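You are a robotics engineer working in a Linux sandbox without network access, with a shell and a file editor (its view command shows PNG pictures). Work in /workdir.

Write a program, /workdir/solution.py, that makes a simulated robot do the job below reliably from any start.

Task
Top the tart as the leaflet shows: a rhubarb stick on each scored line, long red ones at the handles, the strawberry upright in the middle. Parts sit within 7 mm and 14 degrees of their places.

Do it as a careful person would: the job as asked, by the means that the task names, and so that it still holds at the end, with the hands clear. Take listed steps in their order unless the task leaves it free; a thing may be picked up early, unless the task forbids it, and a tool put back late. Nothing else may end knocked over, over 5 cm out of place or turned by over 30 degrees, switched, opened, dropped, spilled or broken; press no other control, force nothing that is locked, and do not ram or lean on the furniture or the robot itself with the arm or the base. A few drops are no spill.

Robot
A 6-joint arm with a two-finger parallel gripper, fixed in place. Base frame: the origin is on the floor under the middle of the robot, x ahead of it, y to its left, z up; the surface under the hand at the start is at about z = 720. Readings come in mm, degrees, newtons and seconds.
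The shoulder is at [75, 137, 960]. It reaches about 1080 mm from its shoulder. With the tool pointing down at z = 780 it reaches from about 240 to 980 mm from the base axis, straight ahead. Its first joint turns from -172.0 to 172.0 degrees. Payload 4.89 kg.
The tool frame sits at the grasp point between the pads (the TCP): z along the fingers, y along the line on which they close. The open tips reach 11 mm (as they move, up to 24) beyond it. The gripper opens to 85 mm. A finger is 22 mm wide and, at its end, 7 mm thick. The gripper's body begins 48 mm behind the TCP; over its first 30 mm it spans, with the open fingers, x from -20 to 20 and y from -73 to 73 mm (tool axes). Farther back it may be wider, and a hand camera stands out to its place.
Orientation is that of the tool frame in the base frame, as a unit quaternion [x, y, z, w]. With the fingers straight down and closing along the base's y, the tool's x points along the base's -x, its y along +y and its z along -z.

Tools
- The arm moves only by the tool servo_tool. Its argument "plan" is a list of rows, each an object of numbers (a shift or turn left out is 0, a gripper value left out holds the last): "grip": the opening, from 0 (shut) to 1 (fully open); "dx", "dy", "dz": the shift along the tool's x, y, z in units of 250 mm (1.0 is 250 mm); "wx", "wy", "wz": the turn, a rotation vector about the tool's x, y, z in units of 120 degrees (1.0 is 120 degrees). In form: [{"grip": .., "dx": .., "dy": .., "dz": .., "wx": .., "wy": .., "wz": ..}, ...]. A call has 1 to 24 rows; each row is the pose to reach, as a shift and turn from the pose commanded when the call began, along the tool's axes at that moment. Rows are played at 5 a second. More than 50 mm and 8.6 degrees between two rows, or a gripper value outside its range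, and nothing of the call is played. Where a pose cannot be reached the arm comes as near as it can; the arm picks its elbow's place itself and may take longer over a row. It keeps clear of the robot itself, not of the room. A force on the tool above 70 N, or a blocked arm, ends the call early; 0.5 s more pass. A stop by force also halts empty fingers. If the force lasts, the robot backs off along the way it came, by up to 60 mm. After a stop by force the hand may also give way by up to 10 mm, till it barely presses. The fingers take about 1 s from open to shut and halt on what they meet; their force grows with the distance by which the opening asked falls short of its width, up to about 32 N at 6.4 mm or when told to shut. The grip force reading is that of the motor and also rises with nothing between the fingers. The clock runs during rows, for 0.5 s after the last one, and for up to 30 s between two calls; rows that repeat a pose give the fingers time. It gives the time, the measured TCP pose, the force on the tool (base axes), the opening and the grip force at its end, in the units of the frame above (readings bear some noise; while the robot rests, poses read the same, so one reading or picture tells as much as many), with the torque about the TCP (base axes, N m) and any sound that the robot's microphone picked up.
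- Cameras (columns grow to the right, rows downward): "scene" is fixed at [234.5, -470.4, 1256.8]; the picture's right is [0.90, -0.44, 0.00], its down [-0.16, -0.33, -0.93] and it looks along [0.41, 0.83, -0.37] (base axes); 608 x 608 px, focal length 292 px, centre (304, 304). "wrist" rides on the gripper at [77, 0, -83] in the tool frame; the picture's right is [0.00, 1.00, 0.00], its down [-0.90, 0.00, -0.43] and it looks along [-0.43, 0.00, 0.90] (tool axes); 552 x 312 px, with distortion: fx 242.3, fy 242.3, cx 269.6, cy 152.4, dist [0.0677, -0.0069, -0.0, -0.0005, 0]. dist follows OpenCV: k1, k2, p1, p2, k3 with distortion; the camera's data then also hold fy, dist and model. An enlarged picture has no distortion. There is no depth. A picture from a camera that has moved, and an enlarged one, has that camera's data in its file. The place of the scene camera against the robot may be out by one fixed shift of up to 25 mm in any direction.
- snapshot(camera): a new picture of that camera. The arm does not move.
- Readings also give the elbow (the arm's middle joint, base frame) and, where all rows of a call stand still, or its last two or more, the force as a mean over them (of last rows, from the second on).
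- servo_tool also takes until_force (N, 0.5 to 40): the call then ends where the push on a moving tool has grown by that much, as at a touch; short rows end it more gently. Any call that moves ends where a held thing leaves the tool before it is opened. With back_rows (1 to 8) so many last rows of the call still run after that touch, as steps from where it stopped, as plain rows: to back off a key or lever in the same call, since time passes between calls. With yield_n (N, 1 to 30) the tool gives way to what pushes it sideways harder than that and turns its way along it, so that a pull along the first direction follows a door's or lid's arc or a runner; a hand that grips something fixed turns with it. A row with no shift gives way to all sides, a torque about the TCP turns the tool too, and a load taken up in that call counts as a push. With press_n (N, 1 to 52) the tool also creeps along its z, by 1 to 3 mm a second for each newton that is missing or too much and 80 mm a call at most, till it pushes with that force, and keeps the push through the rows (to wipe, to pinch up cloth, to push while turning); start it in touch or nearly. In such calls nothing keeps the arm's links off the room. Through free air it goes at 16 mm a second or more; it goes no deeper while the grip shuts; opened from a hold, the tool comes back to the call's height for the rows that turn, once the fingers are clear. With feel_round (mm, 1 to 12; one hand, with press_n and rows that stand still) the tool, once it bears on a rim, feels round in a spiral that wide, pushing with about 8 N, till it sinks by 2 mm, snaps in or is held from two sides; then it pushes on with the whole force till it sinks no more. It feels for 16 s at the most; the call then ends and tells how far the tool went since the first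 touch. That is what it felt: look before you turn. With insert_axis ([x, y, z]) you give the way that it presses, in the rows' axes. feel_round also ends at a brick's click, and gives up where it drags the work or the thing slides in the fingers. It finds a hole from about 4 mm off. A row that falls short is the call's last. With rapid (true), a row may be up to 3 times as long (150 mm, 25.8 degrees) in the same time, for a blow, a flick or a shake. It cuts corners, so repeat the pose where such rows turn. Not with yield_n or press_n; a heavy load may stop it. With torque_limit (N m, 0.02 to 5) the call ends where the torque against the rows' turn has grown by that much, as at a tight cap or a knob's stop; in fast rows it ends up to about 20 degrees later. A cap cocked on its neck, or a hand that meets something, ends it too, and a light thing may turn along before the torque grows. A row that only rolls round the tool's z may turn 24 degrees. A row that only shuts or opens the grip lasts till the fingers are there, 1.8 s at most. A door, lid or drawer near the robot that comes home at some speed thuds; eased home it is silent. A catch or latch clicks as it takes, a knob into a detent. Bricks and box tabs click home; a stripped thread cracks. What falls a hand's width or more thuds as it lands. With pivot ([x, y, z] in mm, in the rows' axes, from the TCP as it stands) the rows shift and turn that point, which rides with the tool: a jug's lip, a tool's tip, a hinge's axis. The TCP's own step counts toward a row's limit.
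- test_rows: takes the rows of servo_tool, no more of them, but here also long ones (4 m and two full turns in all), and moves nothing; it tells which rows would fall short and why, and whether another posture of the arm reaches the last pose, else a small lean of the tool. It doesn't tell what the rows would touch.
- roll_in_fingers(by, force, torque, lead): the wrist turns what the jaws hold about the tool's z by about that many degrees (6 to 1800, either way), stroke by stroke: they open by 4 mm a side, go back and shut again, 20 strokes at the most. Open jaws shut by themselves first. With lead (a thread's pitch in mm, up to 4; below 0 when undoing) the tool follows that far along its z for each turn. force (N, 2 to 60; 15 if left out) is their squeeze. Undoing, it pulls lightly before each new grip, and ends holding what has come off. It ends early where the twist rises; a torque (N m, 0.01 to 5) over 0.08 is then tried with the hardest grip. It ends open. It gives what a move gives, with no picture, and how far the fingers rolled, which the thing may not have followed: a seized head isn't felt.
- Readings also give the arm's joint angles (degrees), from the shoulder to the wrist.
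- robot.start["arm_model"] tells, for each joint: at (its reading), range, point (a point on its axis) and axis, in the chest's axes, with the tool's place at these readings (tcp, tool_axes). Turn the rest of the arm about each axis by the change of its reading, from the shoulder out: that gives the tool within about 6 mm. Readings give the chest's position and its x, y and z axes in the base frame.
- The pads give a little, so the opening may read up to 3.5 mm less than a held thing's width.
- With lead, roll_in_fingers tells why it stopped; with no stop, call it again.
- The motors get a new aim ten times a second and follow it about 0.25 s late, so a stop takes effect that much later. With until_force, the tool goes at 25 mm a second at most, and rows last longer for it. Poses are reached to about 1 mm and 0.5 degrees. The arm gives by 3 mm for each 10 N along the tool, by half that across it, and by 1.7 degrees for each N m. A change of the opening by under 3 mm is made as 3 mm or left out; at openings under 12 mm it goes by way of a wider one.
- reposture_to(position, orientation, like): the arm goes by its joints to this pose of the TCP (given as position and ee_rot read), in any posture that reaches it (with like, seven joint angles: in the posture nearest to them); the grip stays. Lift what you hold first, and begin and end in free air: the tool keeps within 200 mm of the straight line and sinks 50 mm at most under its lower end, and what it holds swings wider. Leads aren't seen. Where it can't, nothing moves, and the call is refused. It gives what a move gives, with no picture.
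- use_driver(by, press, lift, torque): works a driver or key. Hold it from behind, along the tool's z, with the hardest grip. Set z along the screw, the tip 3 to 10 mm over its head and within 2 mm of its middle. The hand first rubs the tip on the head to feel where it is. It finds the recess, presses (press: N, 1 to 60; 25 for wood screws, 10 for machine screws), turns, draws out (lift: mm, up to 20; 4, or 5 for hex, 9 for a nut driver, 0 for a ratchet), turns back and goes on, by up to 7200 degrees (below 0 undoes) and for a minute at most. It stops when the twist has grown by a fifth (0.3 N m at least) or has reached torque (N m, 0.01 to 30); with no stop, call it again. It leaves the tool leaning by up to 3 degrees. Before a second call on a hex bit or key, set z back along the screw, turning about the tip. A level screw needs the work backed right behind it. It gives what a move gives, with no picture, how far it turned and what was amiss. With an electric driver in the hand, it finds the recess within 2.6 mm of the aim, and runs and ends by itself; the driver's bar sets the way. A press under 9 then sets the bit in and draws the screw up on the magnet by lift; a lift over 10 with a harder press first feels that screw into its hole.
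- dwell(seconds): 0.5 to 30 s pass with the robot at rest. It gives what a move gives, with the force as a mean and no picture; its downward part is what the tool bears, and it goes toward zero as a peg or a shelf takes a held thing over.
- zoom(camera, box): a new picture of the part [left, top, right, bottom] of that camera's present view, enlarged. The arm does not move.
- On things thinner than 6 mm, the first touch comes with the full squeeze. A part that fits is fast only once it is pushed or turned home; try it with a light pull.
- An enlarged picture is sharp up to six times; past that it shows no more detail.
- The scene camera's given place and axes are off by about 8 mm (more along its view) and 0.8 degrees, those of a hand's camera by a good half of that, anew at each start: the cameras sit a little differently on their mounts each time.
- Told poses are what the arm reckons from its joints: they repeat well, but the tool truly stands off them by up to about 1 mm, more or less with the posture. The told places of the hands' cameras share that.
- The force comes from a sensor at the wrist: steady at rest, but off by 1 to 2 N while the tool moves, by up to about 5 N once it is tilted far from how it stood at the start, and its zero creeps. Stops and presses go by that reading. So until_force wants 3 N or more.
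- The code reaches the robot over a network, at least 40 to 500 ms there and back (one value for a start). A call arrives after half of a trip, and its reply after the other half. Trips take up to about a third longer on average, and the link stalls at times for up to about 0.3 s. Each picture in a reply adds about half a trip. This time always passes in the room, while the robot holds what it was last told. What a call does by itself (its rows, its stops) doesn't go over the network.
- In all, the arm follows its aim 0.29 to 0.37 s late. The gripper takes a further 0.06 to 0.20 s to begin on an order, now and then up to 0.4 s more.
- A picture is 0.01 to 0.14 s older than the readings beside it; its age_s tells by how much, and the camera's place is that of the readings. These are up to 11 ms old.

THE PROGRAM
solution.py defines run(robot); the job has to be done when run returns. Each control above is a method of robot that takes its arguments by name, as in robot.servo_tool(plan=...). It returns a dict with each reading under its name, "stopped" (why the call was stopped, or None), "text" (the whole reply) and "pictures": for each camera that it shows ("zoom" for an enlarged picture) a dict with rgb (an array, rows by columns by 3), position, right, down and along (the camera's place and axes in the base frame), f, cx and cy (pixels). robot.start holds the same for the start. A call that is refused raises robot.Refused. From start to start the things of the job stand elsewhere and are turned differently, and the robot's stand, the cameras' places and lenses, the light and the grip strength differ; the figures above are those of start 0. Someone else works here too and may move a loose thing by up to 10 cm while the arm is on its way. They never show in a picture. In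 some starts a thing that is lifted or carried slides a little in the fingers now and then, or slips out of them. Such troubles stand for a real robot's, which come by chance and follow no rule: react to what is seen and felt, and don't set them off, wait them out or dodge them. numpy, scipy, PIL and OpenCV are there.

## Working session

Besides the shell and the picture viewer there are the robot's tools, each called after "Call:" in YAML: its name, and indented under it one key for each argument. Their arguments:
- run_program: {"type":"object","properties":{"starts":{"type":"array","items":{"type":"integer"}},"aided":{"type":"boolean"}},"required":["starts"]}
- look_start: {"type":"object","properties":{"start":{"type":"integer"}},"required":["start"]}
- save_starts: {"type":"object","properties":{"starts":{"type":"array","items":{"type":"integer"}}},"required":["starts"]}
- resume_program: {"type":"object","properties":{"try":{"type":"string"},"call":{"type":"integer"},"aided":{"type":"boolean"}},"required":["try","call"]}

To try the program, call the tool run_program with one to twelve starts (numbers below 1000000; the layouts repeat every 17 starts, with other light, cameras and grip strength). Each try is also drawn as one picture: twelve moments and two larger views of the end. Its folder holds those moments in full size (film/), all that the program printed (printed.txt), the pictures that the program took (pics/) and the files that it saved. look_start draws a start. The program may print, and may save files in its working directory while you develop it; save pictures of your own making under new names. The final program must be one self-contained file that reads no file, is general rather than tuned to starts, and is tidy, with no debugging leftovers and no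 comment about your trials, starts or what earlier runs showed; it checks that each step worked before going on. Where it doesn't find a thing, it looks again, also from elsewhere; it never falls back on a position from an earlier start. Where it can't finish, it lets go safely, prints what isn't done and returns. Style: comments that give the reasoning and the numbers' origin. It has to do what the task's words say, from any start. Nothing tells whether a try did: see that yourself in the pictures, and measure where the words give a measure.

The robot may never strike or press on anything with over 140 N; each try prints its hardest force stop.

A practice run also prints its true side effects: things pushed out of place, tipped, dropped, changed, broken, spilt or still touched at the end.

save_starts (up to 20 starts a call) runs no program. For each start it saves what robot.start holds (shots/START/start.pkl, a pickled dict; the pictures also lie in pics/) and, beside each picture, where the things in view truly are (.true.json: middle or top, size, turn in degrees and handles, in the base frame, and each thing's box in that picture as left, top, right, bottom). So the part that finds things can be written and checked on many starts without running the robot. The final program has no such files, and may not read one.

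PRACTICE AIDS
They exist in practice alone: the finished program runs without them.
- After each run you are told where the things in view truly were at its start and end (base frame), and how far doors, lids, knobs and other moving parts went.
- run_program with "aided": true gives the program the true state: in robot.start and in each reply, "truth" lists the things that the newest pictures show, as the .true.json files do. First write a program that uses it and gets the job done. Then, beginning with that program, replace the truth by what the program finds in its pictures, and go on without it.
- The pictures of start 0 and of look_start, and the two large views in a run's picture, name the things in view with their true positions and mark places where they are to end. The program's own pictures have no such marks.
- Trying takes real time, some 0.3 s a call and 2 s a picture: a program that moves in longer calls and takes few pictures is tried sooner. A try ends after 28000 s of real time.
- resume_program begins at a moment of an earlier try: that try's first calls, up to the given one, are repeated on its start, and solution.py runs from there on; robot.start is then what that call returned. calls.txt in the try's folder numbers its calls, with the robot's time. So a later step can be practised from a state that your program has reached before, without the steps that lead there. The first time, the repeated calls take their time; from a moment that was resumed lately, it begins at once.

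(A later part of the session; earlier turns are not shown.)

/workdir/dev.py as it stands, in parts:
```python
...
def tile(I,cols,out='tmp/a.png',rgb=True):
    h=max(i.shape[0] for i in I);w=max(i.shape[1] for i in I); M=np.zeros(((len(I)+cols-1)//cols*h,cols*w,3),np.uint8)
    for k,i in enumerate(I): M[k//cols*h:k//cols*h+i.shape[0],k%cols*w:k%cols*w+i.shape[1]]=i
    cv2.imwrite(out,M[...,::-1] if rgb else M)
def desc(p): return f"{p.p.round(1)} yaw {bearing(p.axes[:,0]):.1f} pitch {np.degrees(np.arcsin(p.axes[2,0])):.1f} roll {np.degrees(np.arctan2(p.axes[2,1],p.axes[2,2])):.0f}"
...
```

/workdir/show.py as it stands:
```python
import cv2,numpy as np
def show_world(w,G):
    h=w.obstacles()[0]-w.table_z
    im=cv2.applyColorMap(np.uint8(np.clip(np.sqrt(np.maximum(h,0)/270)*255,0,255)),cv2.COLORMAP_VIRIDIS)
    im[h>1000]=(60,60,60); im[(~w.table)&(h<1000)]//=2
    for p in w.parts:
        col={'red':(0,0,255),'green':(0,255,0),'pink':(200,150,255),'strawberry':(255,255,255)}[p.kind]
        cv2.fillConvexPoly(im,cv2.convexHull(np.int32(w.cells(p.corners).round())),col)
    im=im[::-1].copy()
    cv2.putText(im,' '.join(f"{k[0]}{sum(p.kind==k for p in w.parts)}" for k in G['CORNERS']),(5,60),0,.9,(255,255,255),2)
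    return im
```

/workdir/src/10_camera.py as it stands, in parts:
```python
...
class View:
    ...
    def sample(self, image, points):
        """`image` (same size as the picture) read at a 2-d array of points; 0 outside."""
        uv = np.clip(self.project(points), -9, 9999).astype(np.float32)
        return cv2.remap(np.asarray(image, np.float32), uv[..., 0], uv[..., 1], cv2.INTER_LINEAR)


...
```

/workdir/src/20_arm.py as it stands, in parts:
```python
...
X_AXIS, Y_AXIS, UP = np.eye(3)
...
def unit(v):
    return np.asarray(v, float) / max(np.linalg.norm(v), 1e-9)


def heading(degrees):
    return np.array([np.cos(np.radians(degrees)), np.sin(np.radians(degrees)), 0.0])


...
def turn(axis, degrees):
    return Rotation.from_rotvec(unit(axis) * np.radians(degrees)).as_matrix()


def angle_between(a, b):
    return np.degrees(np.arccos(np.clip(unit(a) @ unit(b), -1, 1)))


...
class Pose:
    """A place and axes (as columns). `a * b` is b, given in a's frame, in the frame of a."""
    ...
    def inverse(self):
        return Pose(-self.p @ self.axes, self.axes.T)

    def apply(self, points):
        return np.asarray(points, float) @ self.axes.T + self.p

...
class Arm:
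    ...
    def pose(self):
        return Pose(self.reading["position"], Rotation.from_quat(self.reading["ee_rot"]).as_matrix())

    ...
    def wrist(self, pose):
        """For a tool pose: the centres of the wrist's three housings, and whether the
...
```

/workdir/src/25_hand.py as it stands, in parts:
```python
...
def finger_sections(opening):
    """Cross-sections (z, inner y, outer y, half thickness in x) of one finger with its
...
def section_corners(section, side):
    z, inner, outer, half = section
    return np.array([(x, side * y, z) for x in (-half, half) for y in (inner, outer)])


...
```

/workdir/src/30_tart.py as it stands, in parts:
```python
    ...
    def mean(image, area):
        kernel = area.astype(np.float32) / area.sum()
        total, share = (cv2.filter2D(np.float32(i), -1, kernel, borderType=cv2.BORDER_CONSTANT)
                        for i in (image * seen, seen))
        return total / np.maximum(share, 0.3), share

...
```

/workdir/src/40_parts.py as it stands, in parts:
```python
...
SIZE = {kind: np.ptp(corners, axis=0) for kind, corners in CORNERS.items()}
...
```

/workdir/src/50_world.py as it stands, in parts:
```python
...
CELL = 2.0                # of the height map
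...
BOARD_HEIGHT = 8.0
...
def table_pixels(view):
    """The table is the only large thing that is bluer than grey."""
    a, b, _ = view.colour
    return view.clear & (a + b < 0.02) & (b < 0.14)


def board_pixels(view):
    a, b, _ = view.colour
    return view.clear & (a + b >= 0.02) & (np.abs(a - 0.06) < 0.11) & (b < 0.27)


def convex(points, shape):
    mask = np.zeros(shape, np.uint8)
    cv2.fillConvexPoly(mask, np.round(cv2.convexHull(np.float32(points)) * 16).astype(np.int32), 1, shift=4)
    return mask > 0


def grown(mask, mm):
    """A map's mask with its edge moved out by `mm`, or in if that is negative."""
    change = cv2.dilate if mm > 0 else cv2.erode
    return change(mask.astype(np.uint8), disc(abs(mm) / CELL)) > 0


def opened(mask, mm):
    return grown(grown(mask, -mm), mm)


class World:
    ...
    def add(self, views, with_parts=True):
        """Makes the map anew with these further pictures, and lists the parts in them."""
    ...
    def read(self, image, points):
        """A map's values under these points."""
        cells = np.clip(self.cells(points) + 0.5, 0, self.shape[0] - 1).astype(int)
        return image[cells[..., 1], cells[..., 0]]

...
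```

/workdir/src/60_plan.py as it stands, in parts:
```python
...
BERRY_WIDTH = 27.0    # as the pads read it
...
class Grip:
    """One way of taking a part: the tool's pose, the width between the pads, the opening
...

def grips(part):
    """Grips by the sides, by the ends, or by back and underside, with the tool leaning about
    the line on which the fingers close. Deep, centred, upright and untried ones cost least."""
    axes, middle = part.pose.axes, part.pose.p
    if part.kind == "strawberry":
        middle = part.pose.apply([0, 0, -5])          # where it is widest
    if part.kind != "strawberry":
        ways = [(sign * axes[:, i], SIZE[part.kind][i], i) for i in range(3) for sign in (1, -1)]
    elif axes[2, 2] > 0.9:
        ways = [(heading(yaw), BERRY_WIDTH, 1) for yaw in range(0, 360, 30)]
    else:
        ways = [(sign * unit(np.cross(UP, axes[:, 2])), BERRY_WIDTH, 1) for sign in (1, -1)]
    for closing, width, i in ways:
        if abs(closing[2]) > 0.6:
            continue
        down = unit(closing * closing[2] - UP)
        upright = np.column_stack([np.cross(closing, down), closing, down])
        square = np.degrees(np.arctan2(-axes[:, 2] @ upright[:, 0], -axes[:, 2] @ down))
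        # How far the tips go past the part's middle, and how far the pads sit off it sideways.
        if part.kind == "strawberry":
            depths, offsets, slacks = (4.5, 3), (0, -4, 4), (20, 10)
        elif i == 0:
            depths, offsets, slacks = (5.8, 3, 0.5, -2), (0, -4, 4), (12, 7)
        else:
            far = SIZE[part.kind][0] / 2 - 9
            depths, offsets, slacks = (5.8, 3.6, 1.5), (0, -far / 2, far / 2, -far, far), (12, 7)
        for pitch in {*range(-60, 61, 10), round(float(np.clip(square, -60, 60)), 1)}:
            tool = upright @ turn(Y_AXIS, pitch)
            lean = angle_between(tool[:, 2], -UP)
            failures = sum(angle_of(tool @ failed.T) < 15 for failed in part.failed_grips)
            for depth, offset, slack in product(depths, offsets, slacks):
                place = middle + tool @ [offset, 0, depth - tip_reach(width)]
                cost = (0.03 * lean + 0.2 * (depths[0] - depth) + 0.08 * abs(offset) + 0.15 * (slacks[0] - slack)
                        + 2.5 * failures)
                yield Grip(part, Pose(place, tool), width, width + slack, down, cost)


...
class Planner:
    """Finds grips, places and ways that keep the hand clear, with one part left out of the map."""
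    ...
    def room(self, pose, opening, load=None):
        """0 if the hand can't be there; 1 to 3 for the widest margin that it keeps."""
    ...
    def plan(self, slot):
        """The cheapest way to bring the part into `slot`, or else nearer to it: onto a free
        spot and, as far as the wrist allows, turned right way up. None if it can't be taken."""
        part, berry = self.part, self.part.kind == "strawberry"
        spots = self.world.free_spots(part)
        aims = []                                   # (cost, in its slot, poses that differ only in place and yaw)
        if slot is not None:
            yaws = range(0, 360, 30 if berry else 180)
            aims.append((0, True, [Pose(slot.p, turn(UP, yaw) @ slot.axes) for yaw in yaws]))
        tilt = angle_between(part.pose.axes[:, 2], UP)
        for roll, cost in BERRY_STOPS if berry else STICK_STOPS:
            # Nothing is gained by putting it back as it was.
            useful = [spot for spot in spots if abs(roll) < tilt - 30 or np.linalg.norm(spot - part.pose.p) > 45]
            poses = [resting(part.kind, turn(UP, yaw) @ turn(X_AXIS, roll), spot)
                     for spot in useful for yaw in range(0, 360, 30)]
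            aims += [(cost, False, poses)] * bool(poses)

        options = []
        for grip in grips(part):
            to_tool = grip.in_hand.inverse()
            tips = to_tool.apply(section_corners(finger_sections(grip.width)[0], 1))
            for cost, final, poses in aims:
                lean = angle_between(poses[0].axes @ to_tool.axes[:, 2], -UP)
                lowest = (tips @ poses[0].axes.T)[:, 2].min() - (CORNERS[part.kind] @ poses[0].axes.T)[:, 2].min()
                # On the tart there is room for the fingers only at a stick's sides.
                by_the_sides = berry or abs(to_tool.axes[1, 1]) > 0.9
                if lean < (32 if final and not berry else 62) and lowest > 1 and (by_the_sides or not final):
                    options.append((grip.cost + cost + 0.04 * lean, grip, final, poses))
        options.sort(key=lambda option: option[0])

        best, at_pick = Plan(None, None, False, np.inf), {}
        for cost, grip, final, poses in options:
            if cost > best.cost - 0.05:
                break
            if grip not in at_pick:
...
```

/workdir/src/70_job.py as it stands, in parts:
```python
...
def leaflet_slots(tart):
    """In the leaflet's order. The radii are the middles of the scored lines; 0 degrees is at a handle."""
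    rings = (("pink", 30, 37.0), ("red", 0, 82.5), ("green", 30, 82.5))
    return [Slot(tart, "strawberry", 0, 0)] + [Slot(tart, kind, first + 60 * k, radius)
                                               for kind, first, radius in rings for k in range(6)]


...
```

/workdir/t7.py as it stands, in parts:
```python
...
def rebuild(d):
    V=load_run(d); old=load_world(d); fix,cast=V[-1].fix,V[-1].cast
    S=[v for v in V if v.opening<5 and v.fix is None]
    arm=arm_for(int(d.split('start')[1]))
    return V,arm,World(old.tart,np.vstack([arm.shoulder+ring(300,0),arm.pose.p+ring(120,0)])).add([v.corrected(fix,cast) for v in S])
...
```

```bash
cd /workdir && cat dev.py t7.py
```

```text
import glob,json,pickle,time,sys,os
for f in sorted(glob.glob('/workdir/src/[0-8]*.py')): exec(compile(open(f).read(),f,'exec'))
def load(f):
    j=json.load(open(f[:-4]+'.json')); j['rgb']=cv2.imread(f)[...,::-1]; return View(j)
np.set_printoptions(precision=2,suppress=True,linewidth=160)
from show import show_world
def load_run(d):
    M=pickle.load(open(d+'/views.pkl','rb')); fs=[f for f in sorted(glob.glob(d+'/pics/*.png')) if not os.path.basename(f).startswith('000')]
    fs.sort(key=lambda f:int(os.path.basename(f).split('_')[0]))
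    assert len(fs)==len(M),(len(fs),len(M))
    V=[]
    for m,f in zip(M,fs):
        v=View(dict(m['meta'],rgb=cv2.imread(f)[...,::-1]),m['fingers'],m['fix'],m['cast']); v.truth=m['truth']; v.tool=Pose(*m['pose']); v.opening=m['opening']; v.file=f; V.append(v)
    return V
def draw(v,kind,pose,col=(0,255,255),im=None):
    im=v.rgb.copy() if im is None else im
    cv2.polylines(im,[np.round(silhouette(v,kind,pose)[1]*16).astype('i4')],True,col,1,cv2.LINE_AA,4); return im
def tile(I,cols,out='tmp/a.png',rgb=True):
    h=max(i.shape[0] for i in I);w=max(i.shape[1] for i in I); M=np.zeros(((len(I)+cols-1)//cols*h,cols*w,3),np.uint8)
    for k,i in enumerate(I): M[k//cols*h:k//cols*h+i.shape[0],k%cols*w:k%cols*w+i.shape[1]]=i
    cv2.imwrite(out,M[...,::-1] if rgb else M)
def desc(p): return f"{p.p.round(1)} yaw {bearing(p.axes[:,0]):.1f} pitch {np.degrees(np.arcsin(p.axes[2,0])):.1f} roll {np.degrees(np.arctan2(p.axes[2,1],p.axes[2,2])):.0f}"
def kind_of(n): return next((k for k in CORNERS if k in n),None)
def things(t): return t['things'] if isinstance(t,dict) else (t or [])
def log(*a): print(*a)
_desc=lambda p: f"{p.p.round(1)} y{bearing(p.axes[:,0]):.0f} p{np.degrees(np.arcsin(np.clip(p.axes[2,0],-1,1))):.0f} r{np.degrees(np.arctan2(p.axes[2,1],p.axes[2,2])):.0f}"
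def _distinct(T):
    out = []
    for t in T:
        if all(angle_between(t[2].axes[:, 2], o[2].axes[:, 2]) > 12 for o in out): out.append(t)
    return out
def load_world(d):
    import gzip
    D=pickle.load(gzip.open(d+'/world.pkl.gz')); w=World.__new__(World); w.__dict__.update(D)
    w.tart=Pose(*D['tart']); w.parts=[Part(k,Pose(p,a),q) for k,p,a,q in D['parts']]; w.grid=level_grid(w.tart.p,MAP_HALF,CELL,w.table_z); return w
from dev import *
class R: pass
def arm_for(start):
    r=R(); r.start=pickle.load(open(f'shots/{start}/start.pkl','rb')); return Arm(r)
def rebuild(d):
    V=load_run(d); old=load_world(d); fix,cast=V[-1].fix,V[-1].cast
    S=[v for v in V if v.opening<5 and v.fix is None]
    arm=arm_for(int(d.split('start')[1]))
    return V,arm,World(old.tart,np.vstack([arm.shoulder+ring(300,0),arm.pose.p+ring(120,0)])).add([v.corrected(fix,cast) for v in S])
if __name__=='__main__':
    V,arm,w=rebuild(sys.argv[1]); cv2.imwrite('tmp/a.png',show_world(w,globals()))
```

```bash
cd /workdir && cat > t9.py <<'E'
from t7 import *
V,arm,w=rebuild('runs/025_start24')
im=show_world(w,globals()); 
tile([im[...,::-1], V[42].rgb, V[46].rgb],3)
p=min(w.parts,key=lambda p:np.linalg.norm(p.pose.p-[955,325,728])); print(p.kind,desc(p.pose))
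p.pose=Pose([954.9,325.6,728.1],turn(UP,119.5))
P=Planner(arm,w,p)
print(arm.shoulder,arm.span,arm.side_step,arm.wrist_link,arm.hand_length)
from collections import Counter
c=Counter()
for g in grips(p):
    h,ok=arm.wrist(g.tool); h2,ok2=arm.wrist(g.above)
    c[(round(g.width),round(angle_between(g.tool.axes[:,2],-UP)/10)*10,bool(ok),bool(ok2),P.room(g.tool,g.opening)>0)]+=1
for k in sorted(c): print(k,c[k])
E
python3 t9.py
```

```text
pink [955.8 324.2 728.1] yaw 120.0 pitch 0.0 roll 0
[ 60.1   0.1 960.1] 817.0686917840984 134.00856 100.0418 242.05097999999998
(16, 0, False, False, False) 60
(16, 10, False, False, False) 120
(16, 20, False, False, False) 120
(16, 30, False, False, False) 120
(16, 40, False, False, False) 120
(16, 50, False, False, False) 120
(16, 60, False, False, False) 120
(32, 0, False, False, False) 48
(32, 10, False, False, False) 60
(32, 10, True, False, False) 4
(32, 10, True, True, False) 32
(32, 20, False, False, False) 48
(32, 20, True, True, False) 48
(32, 30, False, False, False) 48
(32, 30, True, True, False) 48
(32, 40, False, False, False) 48
(32, 40, True, True, False) 48
(32, 50, False, False, False) 48
(32, 50, True, True, False) 48
(32, 60, False, False, False) 72
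(32, 60, True, True, False) 24
```

View /workdir/tmp/a.png

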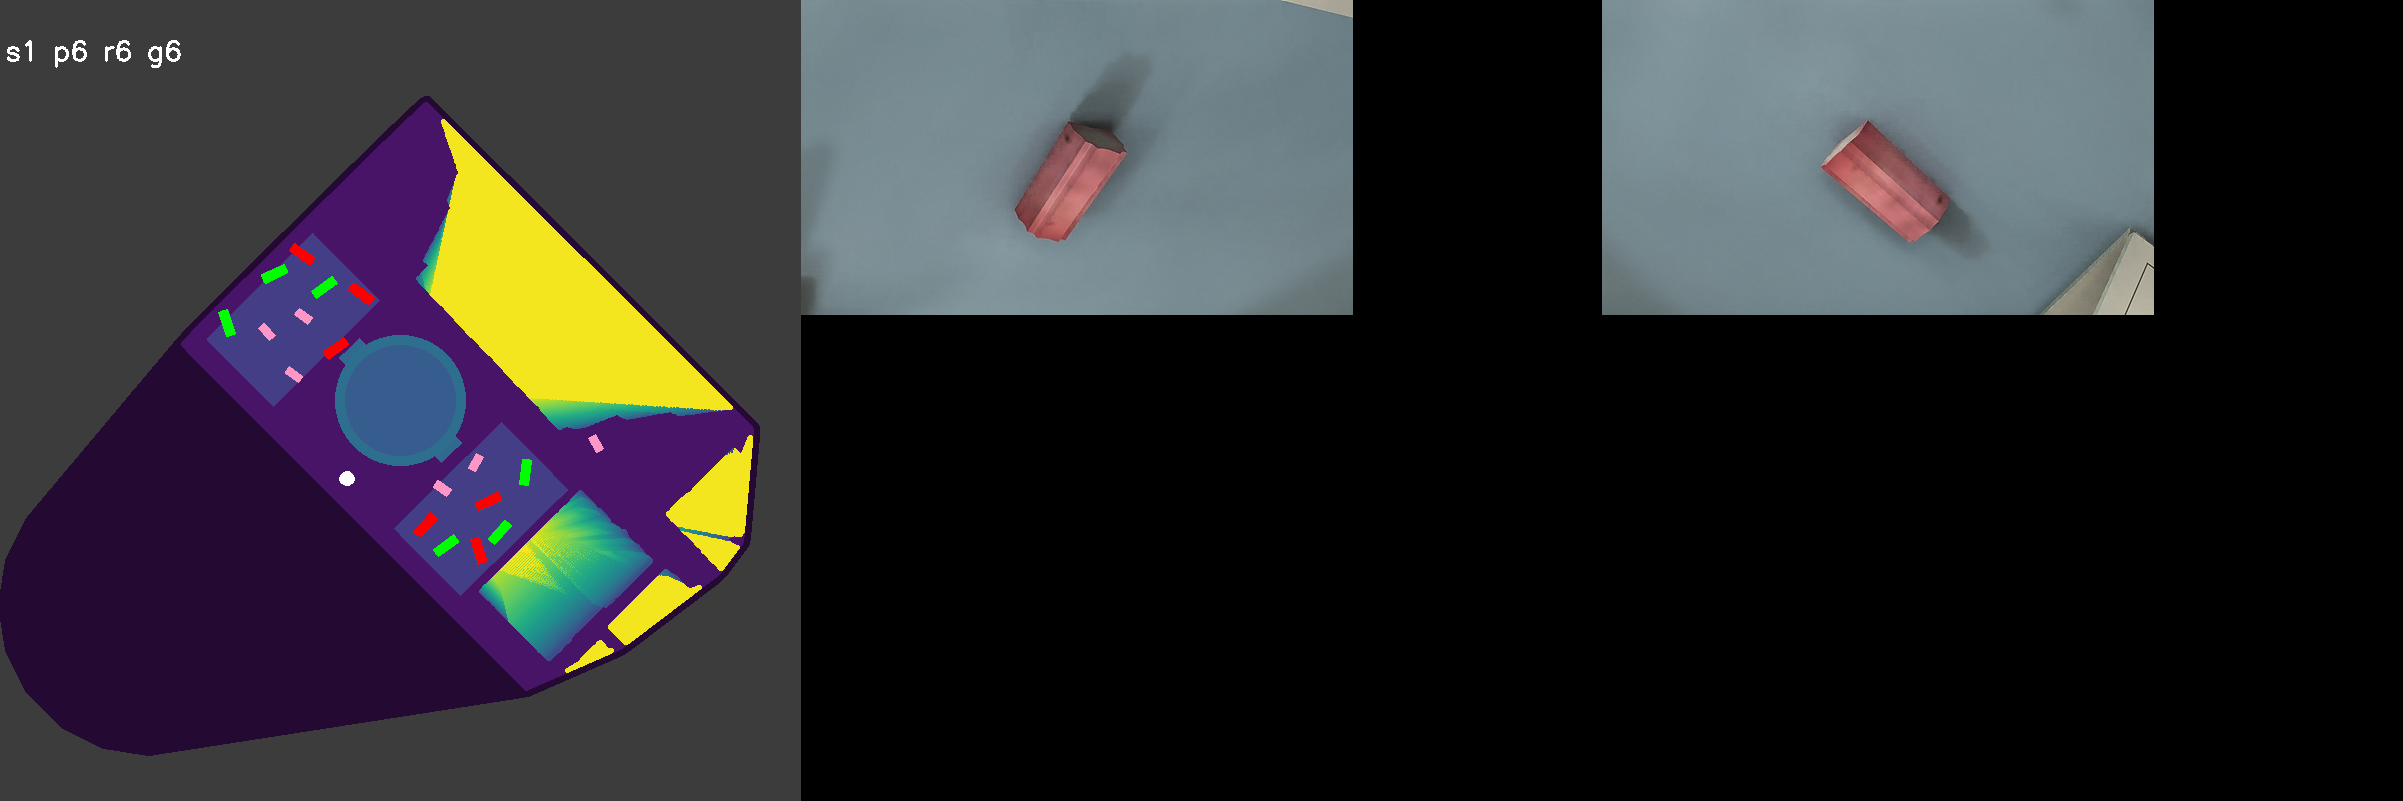

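```bash
cd /workdir && grep -B6 -A10 "blocked" runs/025_start25/log.txt | cut -c1-190; echo; grep -B5 -A14 "lost at" runs/025_start25/log.txt | cut -c1-190; echo; grep -B4 -A6 "search" runs/025_start20/log.txt | cut -c1-190; head -2 runs/025_start20/log.txt; for s in 1 2; do grep -m6 -E " berry|gripped" runs/020_start$s/log.txt; done; grep -E " berry" runs/023_start*/log.txt | cut -c1-80 | awk '{print $(NF-2),$(NF-1),$NF}' | tr '\n' ';'
```

```text
[304s c134 v44]   touch [-0.7  0.1  0.2]
[307s c137 v45]   check pink 330 0.74 off [0.4 0.3] | TRUE d[-0.8 -1.2  0.1] dyaw 0 tilt 0 cert 12.3
[307s c137 v45] slot red 0 try 1 part red [317.6 730.1 735.9] 0.9
[310s c139 v46]   fit red 1 0.68 [317.3 729.5 735.9] y131 p-0 r0 | TRUE d[-0.3 -0.5  0.1] dyaw -1 tilt 0 cert 7.5 cover [0.85]
[313s c141 v47]   fit red 2 0.69 [317.7 730.  735.9] y130 p-0 r-0 | TRUE d[-0.7 -1.   0.1] dyaw -0 tilt 0 cert 20.8 cover [0.84, 0.88]
[313s c141 v47]   plan final 1.2 w 19 31 lean 0 in hand [-0.  -0.  18.4] goal [437.2 610.3 749.9] y135 p0 r0
[320s c143 v47]   blocked on the way down [0.7 0.4 4.6] [-0.2, -0.8, 1.5]
[326s c146 v48] slot red 0 try 2 part red [357.8 752.1 735.9] 0.87
[330s c148 v49]   fit red 1 0.93 [357.5 752.3 735.9] y-21 p0 r0 | TRUE d[-0.5 -0.3  0.1] dyaw -0 tilt 0 cert 16.7 cover [0.96]
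[333s c150 v50]   fit red 2 0.79 [357.4 752.1 735.9] y-21 p0 r0 | TRUE d[-0.4 -0.1  0.1] dyaw -0 tilt 0 cert 36.6 cover [0.95, 0.87]
[333s c150 v50]   plan final 0.0 w 19 31 lean 0 in hand [-0.   0.  18.4] goal [437.2 610.3 749.9] y-45 p0 r0
[340s c152 v50]   gripped 18.5 10.9 width 18.6 [-0.6, -0.3, 0.1]
[345s c155 v51]   in hand 0.28 [0.8 0.  0. ] [ 0. -0.  0.] | TRUE d[ 0.7  0.5 -0.3] dyaw -0 tilt 0
[350s c156 v51]   touch [ 0.6 -0.3  0. ]
[353s c159 v52]   check red 0 0.79 off [0.5 0.3] | TRUE d[-0.4 -0.8  0.1] dyaw -0 tilt 0 cert 15.8
[353s c159 v52] slot red 60 try 1 part red [511.5 287.1 735.9] 0.83
[358s c161 v53]   fit red 1 0.71 [512.6 286.7 735.9] y115 p-0 r0 | TRUE d[-0.6 -0.7  0.1] dyaw -1 tilt 0 cert 9.4 cover [0.9]

[674s c300 v94]   fit green 2 0.9 [299.7 539.  727.9] y-0 p0 r-0 | TRUE d[-0.7  0.   0.1] dyaw 0 tilt 0 cert 25.0 cover [0.94, 0.9]
[674s c300 v94]   plan final 0.5 w 19 31 lean 0 in hand [ 0.   0.  20.6] goal [553.9 610.2 749.9] y45 p0 r0
[681s c302 v94]   gripped 18.5 12.3 width 18.6 [-0.3, -0.1, 0.0]
[684s c304 v94]   stopped: stopped in row 5: the held thing left the tool; the commanded pose is now the measured one [323.7, 545.6, 802.9]
[684s c304 v94]   travel stopped [323.7 545.6 802.9] [0.1, -0.3, -0.7]
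[684s c304 v94]   lost at [323.7 545.6 802.9] 13.2
[687s c306 v95] slot green 270 try 3 part green [300.1 540.6 727.9] 0.88
[690s c308 v96]   fit green 1 0.96 [300.4 540.1 727.9] y-3 p0 r-0 | TRUE d[-1.4 -0.1  0.1] dyaw 0 tilt 0 cert 11.8 cover [0.94]
[693s c310 v97]   fit green 2 0.92 [300.3 540.1 727.9] y-3 p0 r-0 | TRUE d[-1.3 -0.1  0.1] dyaw 0 tilt 0 cert 25.3 cover [0.94, 0.9]
[693s c310 v97]   plan final 0.5 w 19 31 lean 0 in hand [ 0.   0.  20.6] goal [553.9 610.2 749.9] y45 p0 r0
[700s c312 v97]   gripped 18.0 11.3 width 18.6 [0.1, -0.2, 0.3]
[706s c315 v98]   in hand 0.77 [-0.6  0.  -0.1] [ 0.  -0.4  0. ] | TRUE d[ 0.6  0.4 -0. ] dyaw 0 tilt 0
[711s c316 v98]   touch [ 0.3  0.2 -0. ]
[715s c319 v99]   check green 270 0.86 off [0.1 0.1] | TRUE d[-0.9 -0.1  0.1] dyaw -0 tilt 0 cert 13.8
[715s c319 v99] slot green 330 try 1 part green [193.6 782.9 727.9] 0.85
[719s c321 v100]   fit green 1 0.41 [197.2 774.8 735.9] y-115 p-0 r0 | TRUE d[-1.2  2.2 -0.9] dyaw 6 tilt 22 cert 5.9 cover [0.89]
[722s c323 v101]   fit green 2 0.82 [196.7 777.7 734.3] y-110 p9 r21 | TRUE d[-0.7 -0.7  0.7] dyaw 1 tilt 22 cert 7.8 cover [0.93, 0.9]
[732s c326 v101]   cramped 12
[738s c329 v102]   fit green 3 0.81 [196.8 777.7 734.2] y-110 p9 r18 | TRUE d[-0.8 -0.7  0.8] dyaw 1 tilt 22 cert 11.6 cover [0.93, 0.91, 0.99]
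[738s c329 v102]   plan stage 13.0 w 50 62 lean 31 in hand [ 0.  -0.  17.9] goal [459.5 357.9 729.9] y-120 p0 r15

[434s c219 v70]   gripped 18.0 22.5 width 18.6 [0.6, -1.0, 1.5]
[440s c222 v71]   in hand 0.27 [0.9 0.1 0. ] [0. 0. 0.] | TRUE d[-1.4  0.3  1.2] dyaw -0 tilt 0
[445s c223 v71]   touch [0.6 0.6 1. ]
[448s c226 v72]   check red 240 0.84 off [0.4 0.5] | TRUE d[-0.9  0.8 -0.4] dyaw -1 tilt 0 cert 15.3
[448s c226 v72] search red
[474s c235 v76] slot red 300 try 2 part red [746.7 342.1 736.4] 0.88
[481s c237 v77]   fit red 1 0.9 [746.5 341.6 736.4] y40 p-0 r-0 | TRUE d[-1.5  0.4 -0.4] dyaw -0 tilt 0 cert 10.5 cover [0.94]
[484s c239 v78]   fit red 2 0.77 [746.3 341.5 736.4] y40 p-0 r-0 | TRUE d[-1.3  0.5 -0.4] dyaw -0 tilt 0 cert 15.8 cover [0.94, 0.87]
[484s c239 v78]   plan final 1.3 w 19 31 lean 0 in hand [ 0.   0.  18.4] goal [552.1 595.5 750.4] y75 p0 r0
[490s c241 v78]   gripped 18.0 20.5 width 18.6 [0.8, -0.3, 2.2]
[491s c242 v78]   cramped 12
[49s c29 v14] calibrated [ 3.6 -1.6 -8.9] [0.12, 0.27, -0.37] 0.19 8 6 tart [530.8 515.8 742.4] 135.1
[49s c29 v14] parts {'strawberry': 1, 'pink': 6, 'red': 6, 'green': 6}
[74s c36 v16]   berry 27.6 1.3
[77s c38 v16]   berry 28.5 0.8
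[80s c40 v16]   berry 25.2 0.1
[82s c42 v16]   berry 24.9 1.3
[82s c42 v16]   gripped 24.9 1.3 width 27.0 [0.1, -0.3, 0.3]
[158s c86 v35]   berry 32.1 1.3
[72s c36 v16]   berry 27.7 0.7
[75s c38 v16]   berry 35.0 0.2
[78s c40 v16]   berry 25.5 0.0
[80s c42 v16]   berry 24.7 0.2
[80s c42 v16]   gripped 24.7 0.2 width 27.0 [-0.2, -0.5, 0.2]
[98s c53 v19]   berry 27.0 0.1
28.0 28.0 0.0;27.8 28.0 0.2;27.6 28.0 0.1;27.4 27.6 0.9;28.0 28.0 0.2;27.8 28.0 0.0;27.6 28.0 0.2;27.4 27.3 0.9;28.0 28.3 0.0;27.8 28.3 0.0;27.6 27.6 0.1;27.4 27.6 0.0;27.2 27.6 0.3;27.0 27.3 1.3;28.0 28.0 0.1;27.8 28.0 0.1;27.6 28.0 0.0;27.4 27.6 0.2;27.2 27.6 0.1;27.0 27.6 0.1;26.8 27.3 0.8;28.0 28.3 0.5;27.8 28.3 0.3;27.6 28.0 1.3;28.0 28.0 0.1;27.8 28.0 0.1;27.6 28.0 0.0;27.4 27.6 0.5;27.2 27.6 0.4;27.0 27.3 1.0;28.0 28.0 0.1;27.8 28.0 0.1;27.6 28.0 0.0;27.4 27.6 0.6;27.2 27.6 0.0;27.0 27.6 0.1;26.8 27.3 0.8;28.0 28.3 0.6;27.8 28.3 0.1;27.6 28.0 1.3;28.0 28.3 0.1;27.8 28.3 0.0;27.6 27.6 0.3;27.4 27.6 0.0;27.2 27.6 0.0;27.0 27.3 0.8;28.0 28.0 0.1;27.8 28.0 0.1;27.6 28.0 0.1;27.4 27.6 0.4;27.2 27.6 0.1;27.0 27.6 0.0;26.8 27.3 1.3;28.0 28.1 0.1;27.8 28.1 0.0;27.6 28.1 0.0;27.4 27.7 0.7;27.2 27.7 0.4;27.0 27.4 1.1;28.0 28.5 0.0;27.8 28.5 0.1;27.6 27.7 0.9;28.0 28.5 0.1;27.8 28.5 0.1;27.6 27.4 0.1;27.4 27.4 0.1;27.2 27.4 0.0;27.0 27.7 0.0;26.8 27.0 1.9;28.0 28.1 0.8;28.0 28.1 0.1;27.8 28.1 0.2;27.6 28.1 0.0;27.4 27.7 1.7;28.0 28.5 0.1;27.8 27.7 1.0;28.0 28.1 0.1;27.8 28.1 0.1;27.6 28.1 0.2;27.4 27.4 0.7;27.2 27.7 0.1;27.0 27.7 0.4;26.8 27.0 1.3;28.0 28.1 0.0;27.8 28.1 0.0;27.6 28.1 0.1;27.4 28.1 0.1;27.2 27.4 1.2;
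```

```bash
cd /workdir && for s in 1 2; do sed -n 34,44p runs/020_start$s/calls.txt | cut -c1-260; echo; done; grep -n -A22 "def pinch\|def squeeze\|def take" runs/020_start1/solution.py | grep -n -i "berry\|opening" | head -20
```

```text
34 70.9 s servo_tool
35 72.5 s servo_tool
36 73.6 s servo_tool
37 74.8 s servo_tool
38 77.0 s servo_tool
39 78.9 s servo_tool
40 80.1 s servo_tool
41 81.3 s servo_tool
42 82.5 s servo_tool
43 83.9 s servo_tool
44 86.8 s servo_tool

34 69.4 s servo_tool
35 71.0 s servo_tool
36 72.2 s servo_tool
37 73.5 s servo_tool
38 75.3 s servo_tool
39 76.5 s servo_tool
40 77.8 s servo_tool
41 79.0 s servo_tool
42 80.5 s servo_tool
43 82.1 s servo_tool
44 83.7 s servo_tool

4:1519-        if abs(arm.opening - grip.opening) > 2:
5:1520-            arm.set_opening(grip.opening)
11:1526-        if part.kind == "strawberry":
15:1530-                arm.set_opening(grip.width - under + 3.3)
16:1531-                arm.set_opening(grip.width - under)
17:1532-                log('  berry', arm.opening, arm.reading['grip_force'])
21:1536-            arm.set_opening(grip.width - 5)
22:1537-        log('  gripped', arm.opening, arm.reading['grip_force'], 'width', round(grip.width, 1), arm.reading['force'])
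```

```bash
cd /workdir && sed -n 1526,1536p runs/020_start1/solution.py; grep -h -m5 " berry" runs/020_start{0,11,13,15}/log.txt
```

```text
        if part.kind == "strawberry":
            # It bruises under a firm grip, so the fingers close by steps till they press with
            # some twenty times its weight. They only obey a change of at least 3 mm.
            for under in (0.2, 1.0, 1.8, 2.6):
                arm.set_opening(grip.width - under + 3.3)
                arm.set_opening(grip.width - under)
                log('  berry', arm.opening, arm.reading['grip_force'])
                if arm.reading["grip_force"] > 1.6:
                    break
        else:
            arm.set_opening(grip.width - 5)
[69s c36 v16]   berry 26.9 0.0
[71s c38 v16]   berry 26.5 0.8
[74s c40 v16]   berry 26.1 1.7
[70s c36 v16]   berry 27.6 1.9
[96s c44 v20]   berry 27.5 2.0
[73s c42 v19]   berry 25.6 20.6
[90s c54 v22]   berry 26.8 0.1
[92s c56 v22]   berry 26.4 0.7
[94s c58 v22]   berry 26.4 1.0
[97s c60 v22]   berry 25.6 2.8
```

```bash
cd /workdir && python3 - <<'E'
import re
p='src/60_plan.py'; s=open(p).read()
s=s.replace('''def grips(part):
    """Grips by the sides, by the ends, or by back and underside, with the tool leaning about
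    the line on which the fingers close. Deep, centred, upright and untried ones cost least."""
    axes, middle = part.pose.axes, part.pose.p
    if part.kind == "strawberry":
        middle = part.pose.apply([0, 0, -5])          # where it is widest
    if part.kind != "strawberry":
        ways = [(sign * axes[:, i], SIZE[part.kind][i], i) for i in range(3) for sign in (1, -1)]
    elif axes[2, 2] > 0.9:
        ways = [(heading(yaw), BERRY_WIDTH, 1) for yaw in range(0, 360, 30)]
    else:
        ways = [(sign * unit(np.cross(UP, axes[:, 2])), BERRY_WIDTH, 1) for sign in (1, -1)]
    for closing, width, i in ways:
        if abs(closing[2]) > 0.6:
            continue
        down = unit(closing * closing[2] - UP)
        upright = np.column_stack([np.cross(closing, down), closing, down])
        square = np.degrees(np.arctan2(-axes[:, 2] @ upright[:, 0], -axes[:, 2] @ down))
        # How far the tips go past the part's middle, and how far the pads sit off it sideways.
        if part.kind == "strawberry":
            depths, offsets, slacks = (4.5, 3), (0, -4, 4), (20, 10)
        elif i == 0:
''','''def grips(part, cants):
    """Grips by the sides, by the ends, or by back and underside, with the tool leaning about the
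    line on which the fingers close, and the pads canted against the part by each of `cants`.
    Deep, centred, upright and untried ones cost least."""
    axes, berry = part.pose.axes, part.kind == "strawberry"
    middle = part.pose.apply([0, 0, -5 * berry])      # where it is widest
    if not berry:
        ways = [sign * axis for axis in axes.T for sign in (1, -1)]
    elif axes[2, 2] > 0.9:
        ways = [heading(yaw) for yaw in range(0, 360, 30)]
    else:
        ways = [sign * unit(np.cross(UP, axes[:, 2])) for sign in (1, -1)]
    for closing, cant in product(ways, cants):
        if abs(closing[2]) > 0.6:
            continue
        down = unit(closing * closing[2] - UP)
        upright = np.column_stack([np.cross(closing, down), closing, down]) @ turn(X_AXIS, cant)
        square = np.degrees(np.arctan2(-axes[:, 2] @ upright[:, 0], -axes[:, 2] @ upright[:, 2]))
        width = BERRY_WIDTH if berry else np.ptp(part.corners @ upright[:, 1])
        # How far the tips go past the part's middle, and how far the pads sit off it sideways.
        if berry:
            depths, offsets, slacks = (4.5, 3), (0, -4, 4), (20, 10)
        elif abs(closing @ axes[:, 0]) > 0.9:
''')
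s=s.replace('''                yield Grip(part, Pose(place, tool), width, width + slack, down, cost)''','''                yield Grip(part, Pose(place, tool), width, width + slack, upright[:, 2], cost + 0.05 * abs(cant))''')
s=s.replace('''        spot and, as far as the wrist allows, turned right way up. None if it can't be taken."""
        part, berry''','''        spot and, as far as the wrist allows, turned right way up. None if it can't be taken.
        Canted pads may roll the part, so they are kept for where reach or room is short."""
        return self._plan(slot, (0,)) or self._plan(slot, (12, -12, 24, -24))

    def _plan(self, slot, cants):
        part, berry''')
s=s.replace('''        for grip in grips(part):
            to_tool = grip.in_hand.inverse()
            tips = to_tool.apply(section_corners(finger_sections(grip.width)[0], 1))
''','''        for grip in grips(part, cants):
            to_tool, tip = grip.in_hand.inverse(), finger_sections(grip.width)[0]
            tips = to_tool.apply(np.vstack([section_corners(tip, 1), section_corners(tip, -1)]))
''')
s=s.replace("abs(to_tool.axes[1, 1]) > 0.9\n","abs(to_tool.axes[1, 1]) > 0.95\n")
open(p,'w').write(s)
E
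cat > t9.py <<'E'
from t7 import *
V,arm,w=rebuild('runs/025_start24')
p=min(w.parts,key=lambda p:np.linalg.norm(p.pose.p-[955,325,728])); print(p.kind,desc(p.pose))
p.pose=Pose([954.9,325.6,728.1],turn(UP,119.5))
slots=leaflet_slots(w.tart)
def show():
    t=time.time(); pl=Planner(arm,w,p).plan(slots[6].pose)
    print(pl and (pl.final,round(pl.cost,1),pl.grip.width,pl.grip.opening,pl.grip.tool.axes[:,2],pl.grip.in_hand.p,desc(pl.goal)),time.time()-t)
show()
a=show_world(w,globals())
print([(i,v.rgb.shape,v.f[0].round(),v.position.round()) for i,v in enumerate(V[41:47],41)])
t=time.time(); w.add([V[45]],with_parts=False); print(time.time()-t); show()
tile([a,show_world(w,globals()),V[45].rgb[...,::-1]],3,rgb=False)
E
python3 t9.py
```

```text
pink [955.8 324.2 728.1] yaw 120.0 pitch 0.0 roll 0
(True, np.float64(4.7), np.float64(16.823658515977286), np.float64(23.823658515977286), array([ 0.18,  0.1 , -0.98]), array([ 7.  ,  0.  , 20.67]), '[555.  446.1 750.1] yaw 104.7 pitch 0.0 roll 0') 1.4729831218719482
[(41, (315, 552, 3), np.float64(490.0), array([909., 237., 895.])), (42, (315, 552, 3), np.float64(593.0), array([816., 335., 895.])), (43, (315, 552, 3), np.float64(611.0), array([857., 228., 896.])), (44, (315, 552, 3), np.float64(593.0), array([816., 335., 895.])), (45, (312, 552, 3), np.float64(242.0), array([836., 216., 979.])), (46, (315, 552, 3), np.float64(615.0), array([857., 228., 896.]))]
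2.763587236404419
(True, np.float64(4.7), np.float64(16.823658515977286), np.float64(23.823658515977286), array([ 0.18,  0.1 , -0.98]), array([ 7.  ,  0.  , 20.67]), '[555.  446.1 750.1] yaw 104.7 pitch 0.0 roll 0') 1.4973554611206055
```

View /workdir/tmp/a.png

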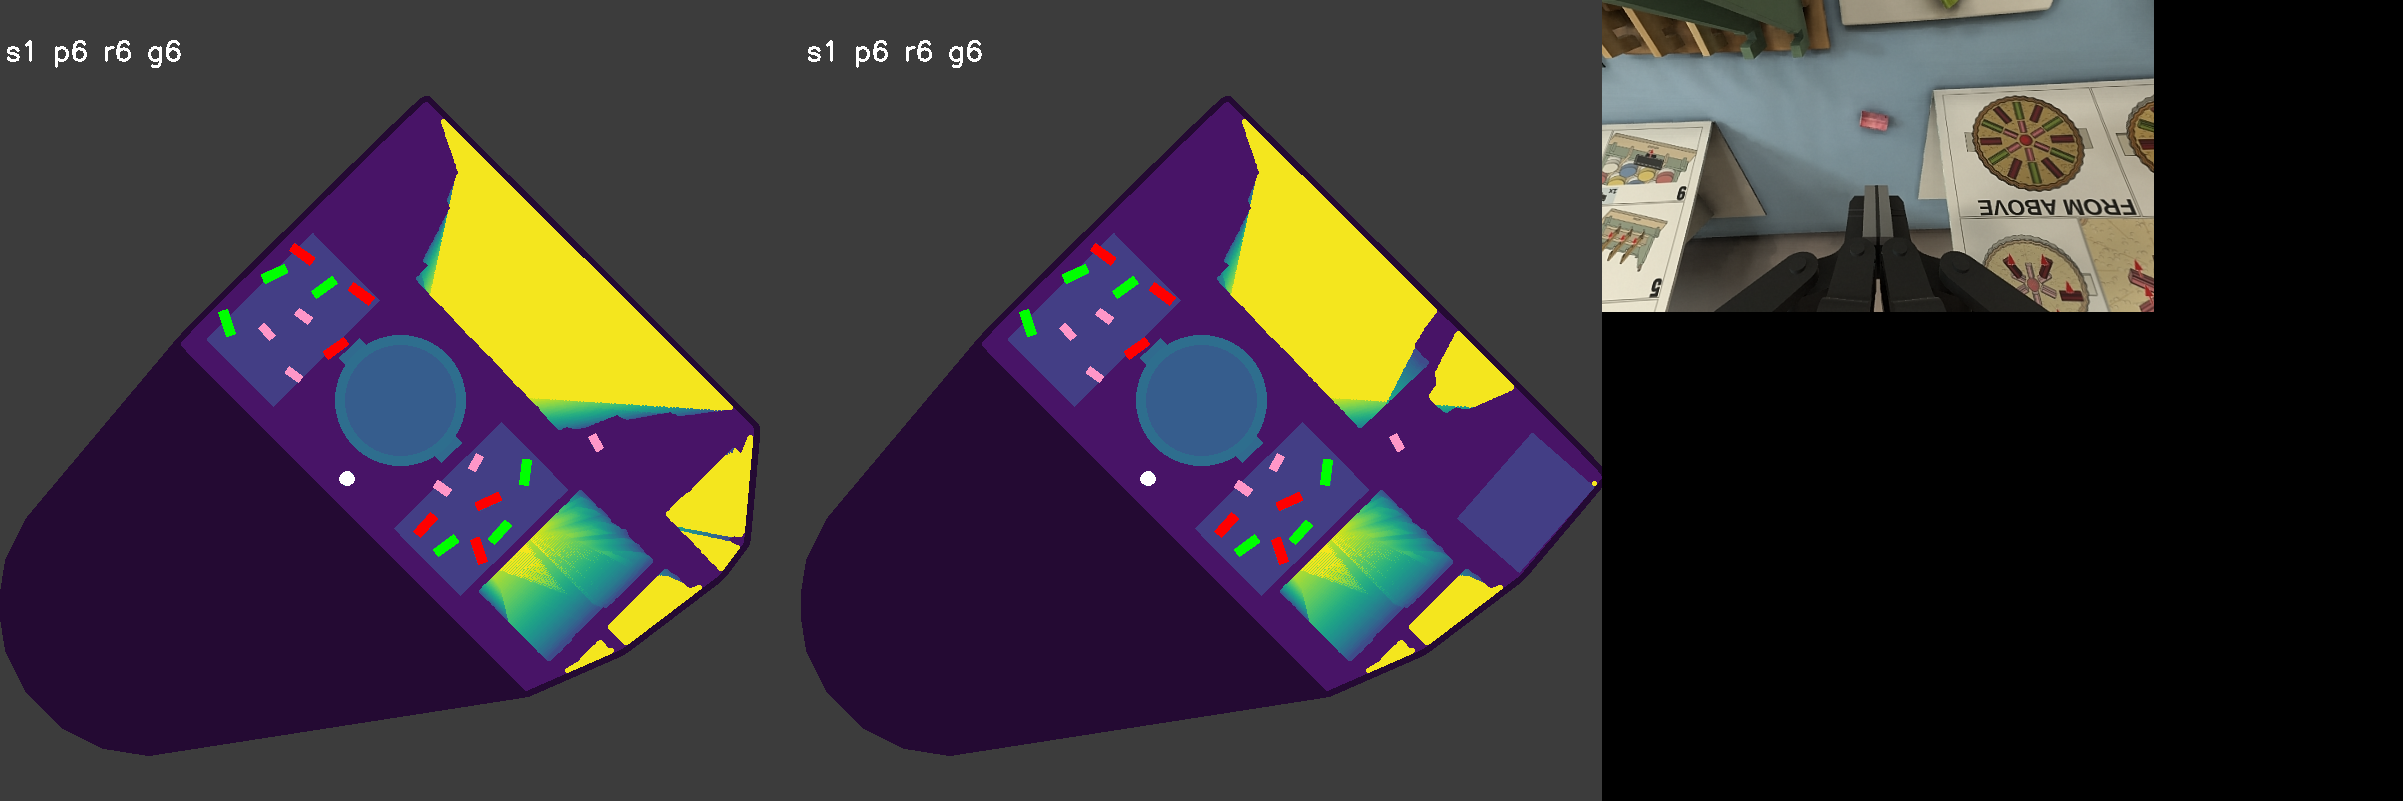

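```bash
cd /workdir && cat > t10.py <<'E'
from t7 import *
def fb(self):
    views, grid = self.views, self.grid + BOARD_HEIGHT * UP
    white = [view.sample(board_pixels(view), grid) > 0.5 for view in views]
    blue = [view.sample(table_pixels(view), grid) > 0.5 for view in views]
    looked = np.sum([view.sample(view.clear, grid) > 0.5 for view in views], 0)
    whiter = np.sum(white, 0) > np.maximum(0.5 * looked, np.sum(blue, 0))
    whiter = opened(whiter & grown(self.table, -4) & (self.radius > 135), 10)
    for outline in cv2.findContours(whiter.astype(np.uint8), cv2.RETR_EXTERNAL, cv2.CHAIN_APPROX_NONE)[0]:
        rectangle = cv2.minAreaRect(outline)
        area = convex(cv2.boxPoints(rectangle), self.shape)
        if min(rectangle[1]) * CELL > 100:
            rim=grown(area,10)&~grown(area,4)
            print('   ',np.round(np.sort(rectangle[1])*CELL),'white %.2f'%whiter[area].mean(),'rim %.2f'%np.any(blue,0)[rim].mean(),'near %d'%self.radius[area].min(),'looked %.1f'%looked[area].mean())
for d in sorted(glob.glob('runs/02[45]_start*')):
    V,arm,w=rebuild(d); print(d,len(w.views)); fb(w)
    if d.endswith('24'):
        w.add([V[45]],with_parts=False); print(' +45'); fb(w)
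        w.add([v for v in V[46:90] if v.f[0]<250],with_parts=False); print(' +all'); fb(w); cv2.imwrite('tmp/a.png',show_world(w,globals()))
E
python3 t10.py
```

```text
runs/024_start17 8
    [188. 301.] white 0.85 rim 0.94 near 172 looked 3.7
    [190. 295.] white 0.35 rim 0.52 near 242 looked 1.9
    [150. 171.] white 0.70 rim 0.49 near 563 looked 1.3
    [188. 301.] white 0.82 rim 0.98 near 169 looked 4.4
runs/024_start18 8
    [188. 303.] white 0.82 rim 0.91 near 165 looked 3.8
    [140. 302.] white 0.47 rim 0.33 near 332 looked 1.2
    [147. 209.] white 0.80 rim 0.52 near 564 looked 1.4
    [189. 301.] white 0.80 rim 0.98 near 162 looked 4.5
runs/024_start19 8
    [188. 301.] white 0.79 rim 0.93 near 173 looked 4.0
    [269. 622.] white 0.34 rim 0.62 near 182 looked 2.3
    [151. 222.] white 0.75 rim 0.63 near 563 looked 1.2
    [185. 301.] white 0.83 rim 0.93 near 172 looked 4.5
runs/024_start32 8
    [189. 302.] white 0.82 rim 0.90 near 169 looked 3.9
    [188. 301.] white 0.80 rim 0.93 near 172 looked 4.6
    [168. 214.] white 0.56 rim 0.47 near 561 looked 0.8
runs/025_start20 8
    [163. 455.] white 0.36 rim 0.39 near 85 looked 1.7
    [189. 302.] white 0.81 rim 0.94 near 163 looked 4.0
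    [180. 187.] white 0.55 rim 0.50 near 563 looked 1.0
    [187. 301.] white 0.77 rim 0.95 near 172 looked 4.6
runs/025_start21 8
    [190. 325.] white 0.43 rim 0.42 near 174 looked 2.0
    [189. 302.] white 0.81 rim 0.93 near 170 looked 4.0
    [184. 188.] white 0.59 rim 0.53 near 564 looked 1.1
    [188. 301.] white 0.80 rim 0.95 near 172 looked 4.3
runs/025_start22 8
    [188. 300.] white 0.77 rim 0.97 near 188 looked 3.7
    [178. 406.] white 0.42 rim 0.50 near 224 looked 2.1
    [186. 302.] white 0.78 rim 0.95 near 174 looked 4.9
    [192. 210.] white 0.47 rim 0.50 near 557 looked 1.0
runs/025_start23 8
    [188. 302.] white 0.80 rim 0.94 near 162 looked 3.8
    [219. 305.] white 0.35 rim 0.51 near 256 looked 1.9
    [186. 305.] white 0.78 rim 0.96 near 159 looked 4.7
runs/025_start24 8
    [214. 489.] white 0.30 rim 0.44 near 112 looked 2.7
    [188. 300.] white 0.82 rim 0.86 near 171 looked 3.5
    [226. 458.] white 0.34 rim 0.53 near 146 looked 2.4
    [164. 191.] white 0.66 rim 0.52 near 565 looked 1.3
    [189. 301.] white 0.79 rim 0.98 near 172 looked 4.5
 +45
    [277. 474.] white 0.46 rim 0.50 near 179 looked 2.4
    [188. 300.] white 0.82 rim 0.86 near 171 looked 3.5
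    [207. 289.] white 0.39 rim 0.58 near 226 looked 3.3
    [165. 227.] white 0.76 rim 0.68 near 563 looked 2.2
    [189. 301.] white 0.79 rim 0.98 near 172 looked 4.6
 +all
    [189. 301.] white 0.86 rim 0.87 near 171 looked 10.6
    [268. 464.] white 0.51 rim 0.39 near 226 looked 8.8
    [242. 252.] white 0.68 rim 0.56 near 563 looked 6.2
    [188. 300.] white 0.83 rim 1.00 near 172 looked 12.4
runs/025_start25 8
    [188. 302.] white 0.79 rim 0.91 near 175 looked 3.7
    [159. 175.] white 0.44 rim 0.42 near 376 looked 1.6
    [161. 181.] white 0.58 rim 0.48 near 564 looked 1.1
    [188. 301.] white 0.79 rim 0.98 near 166 looked 4.1
```

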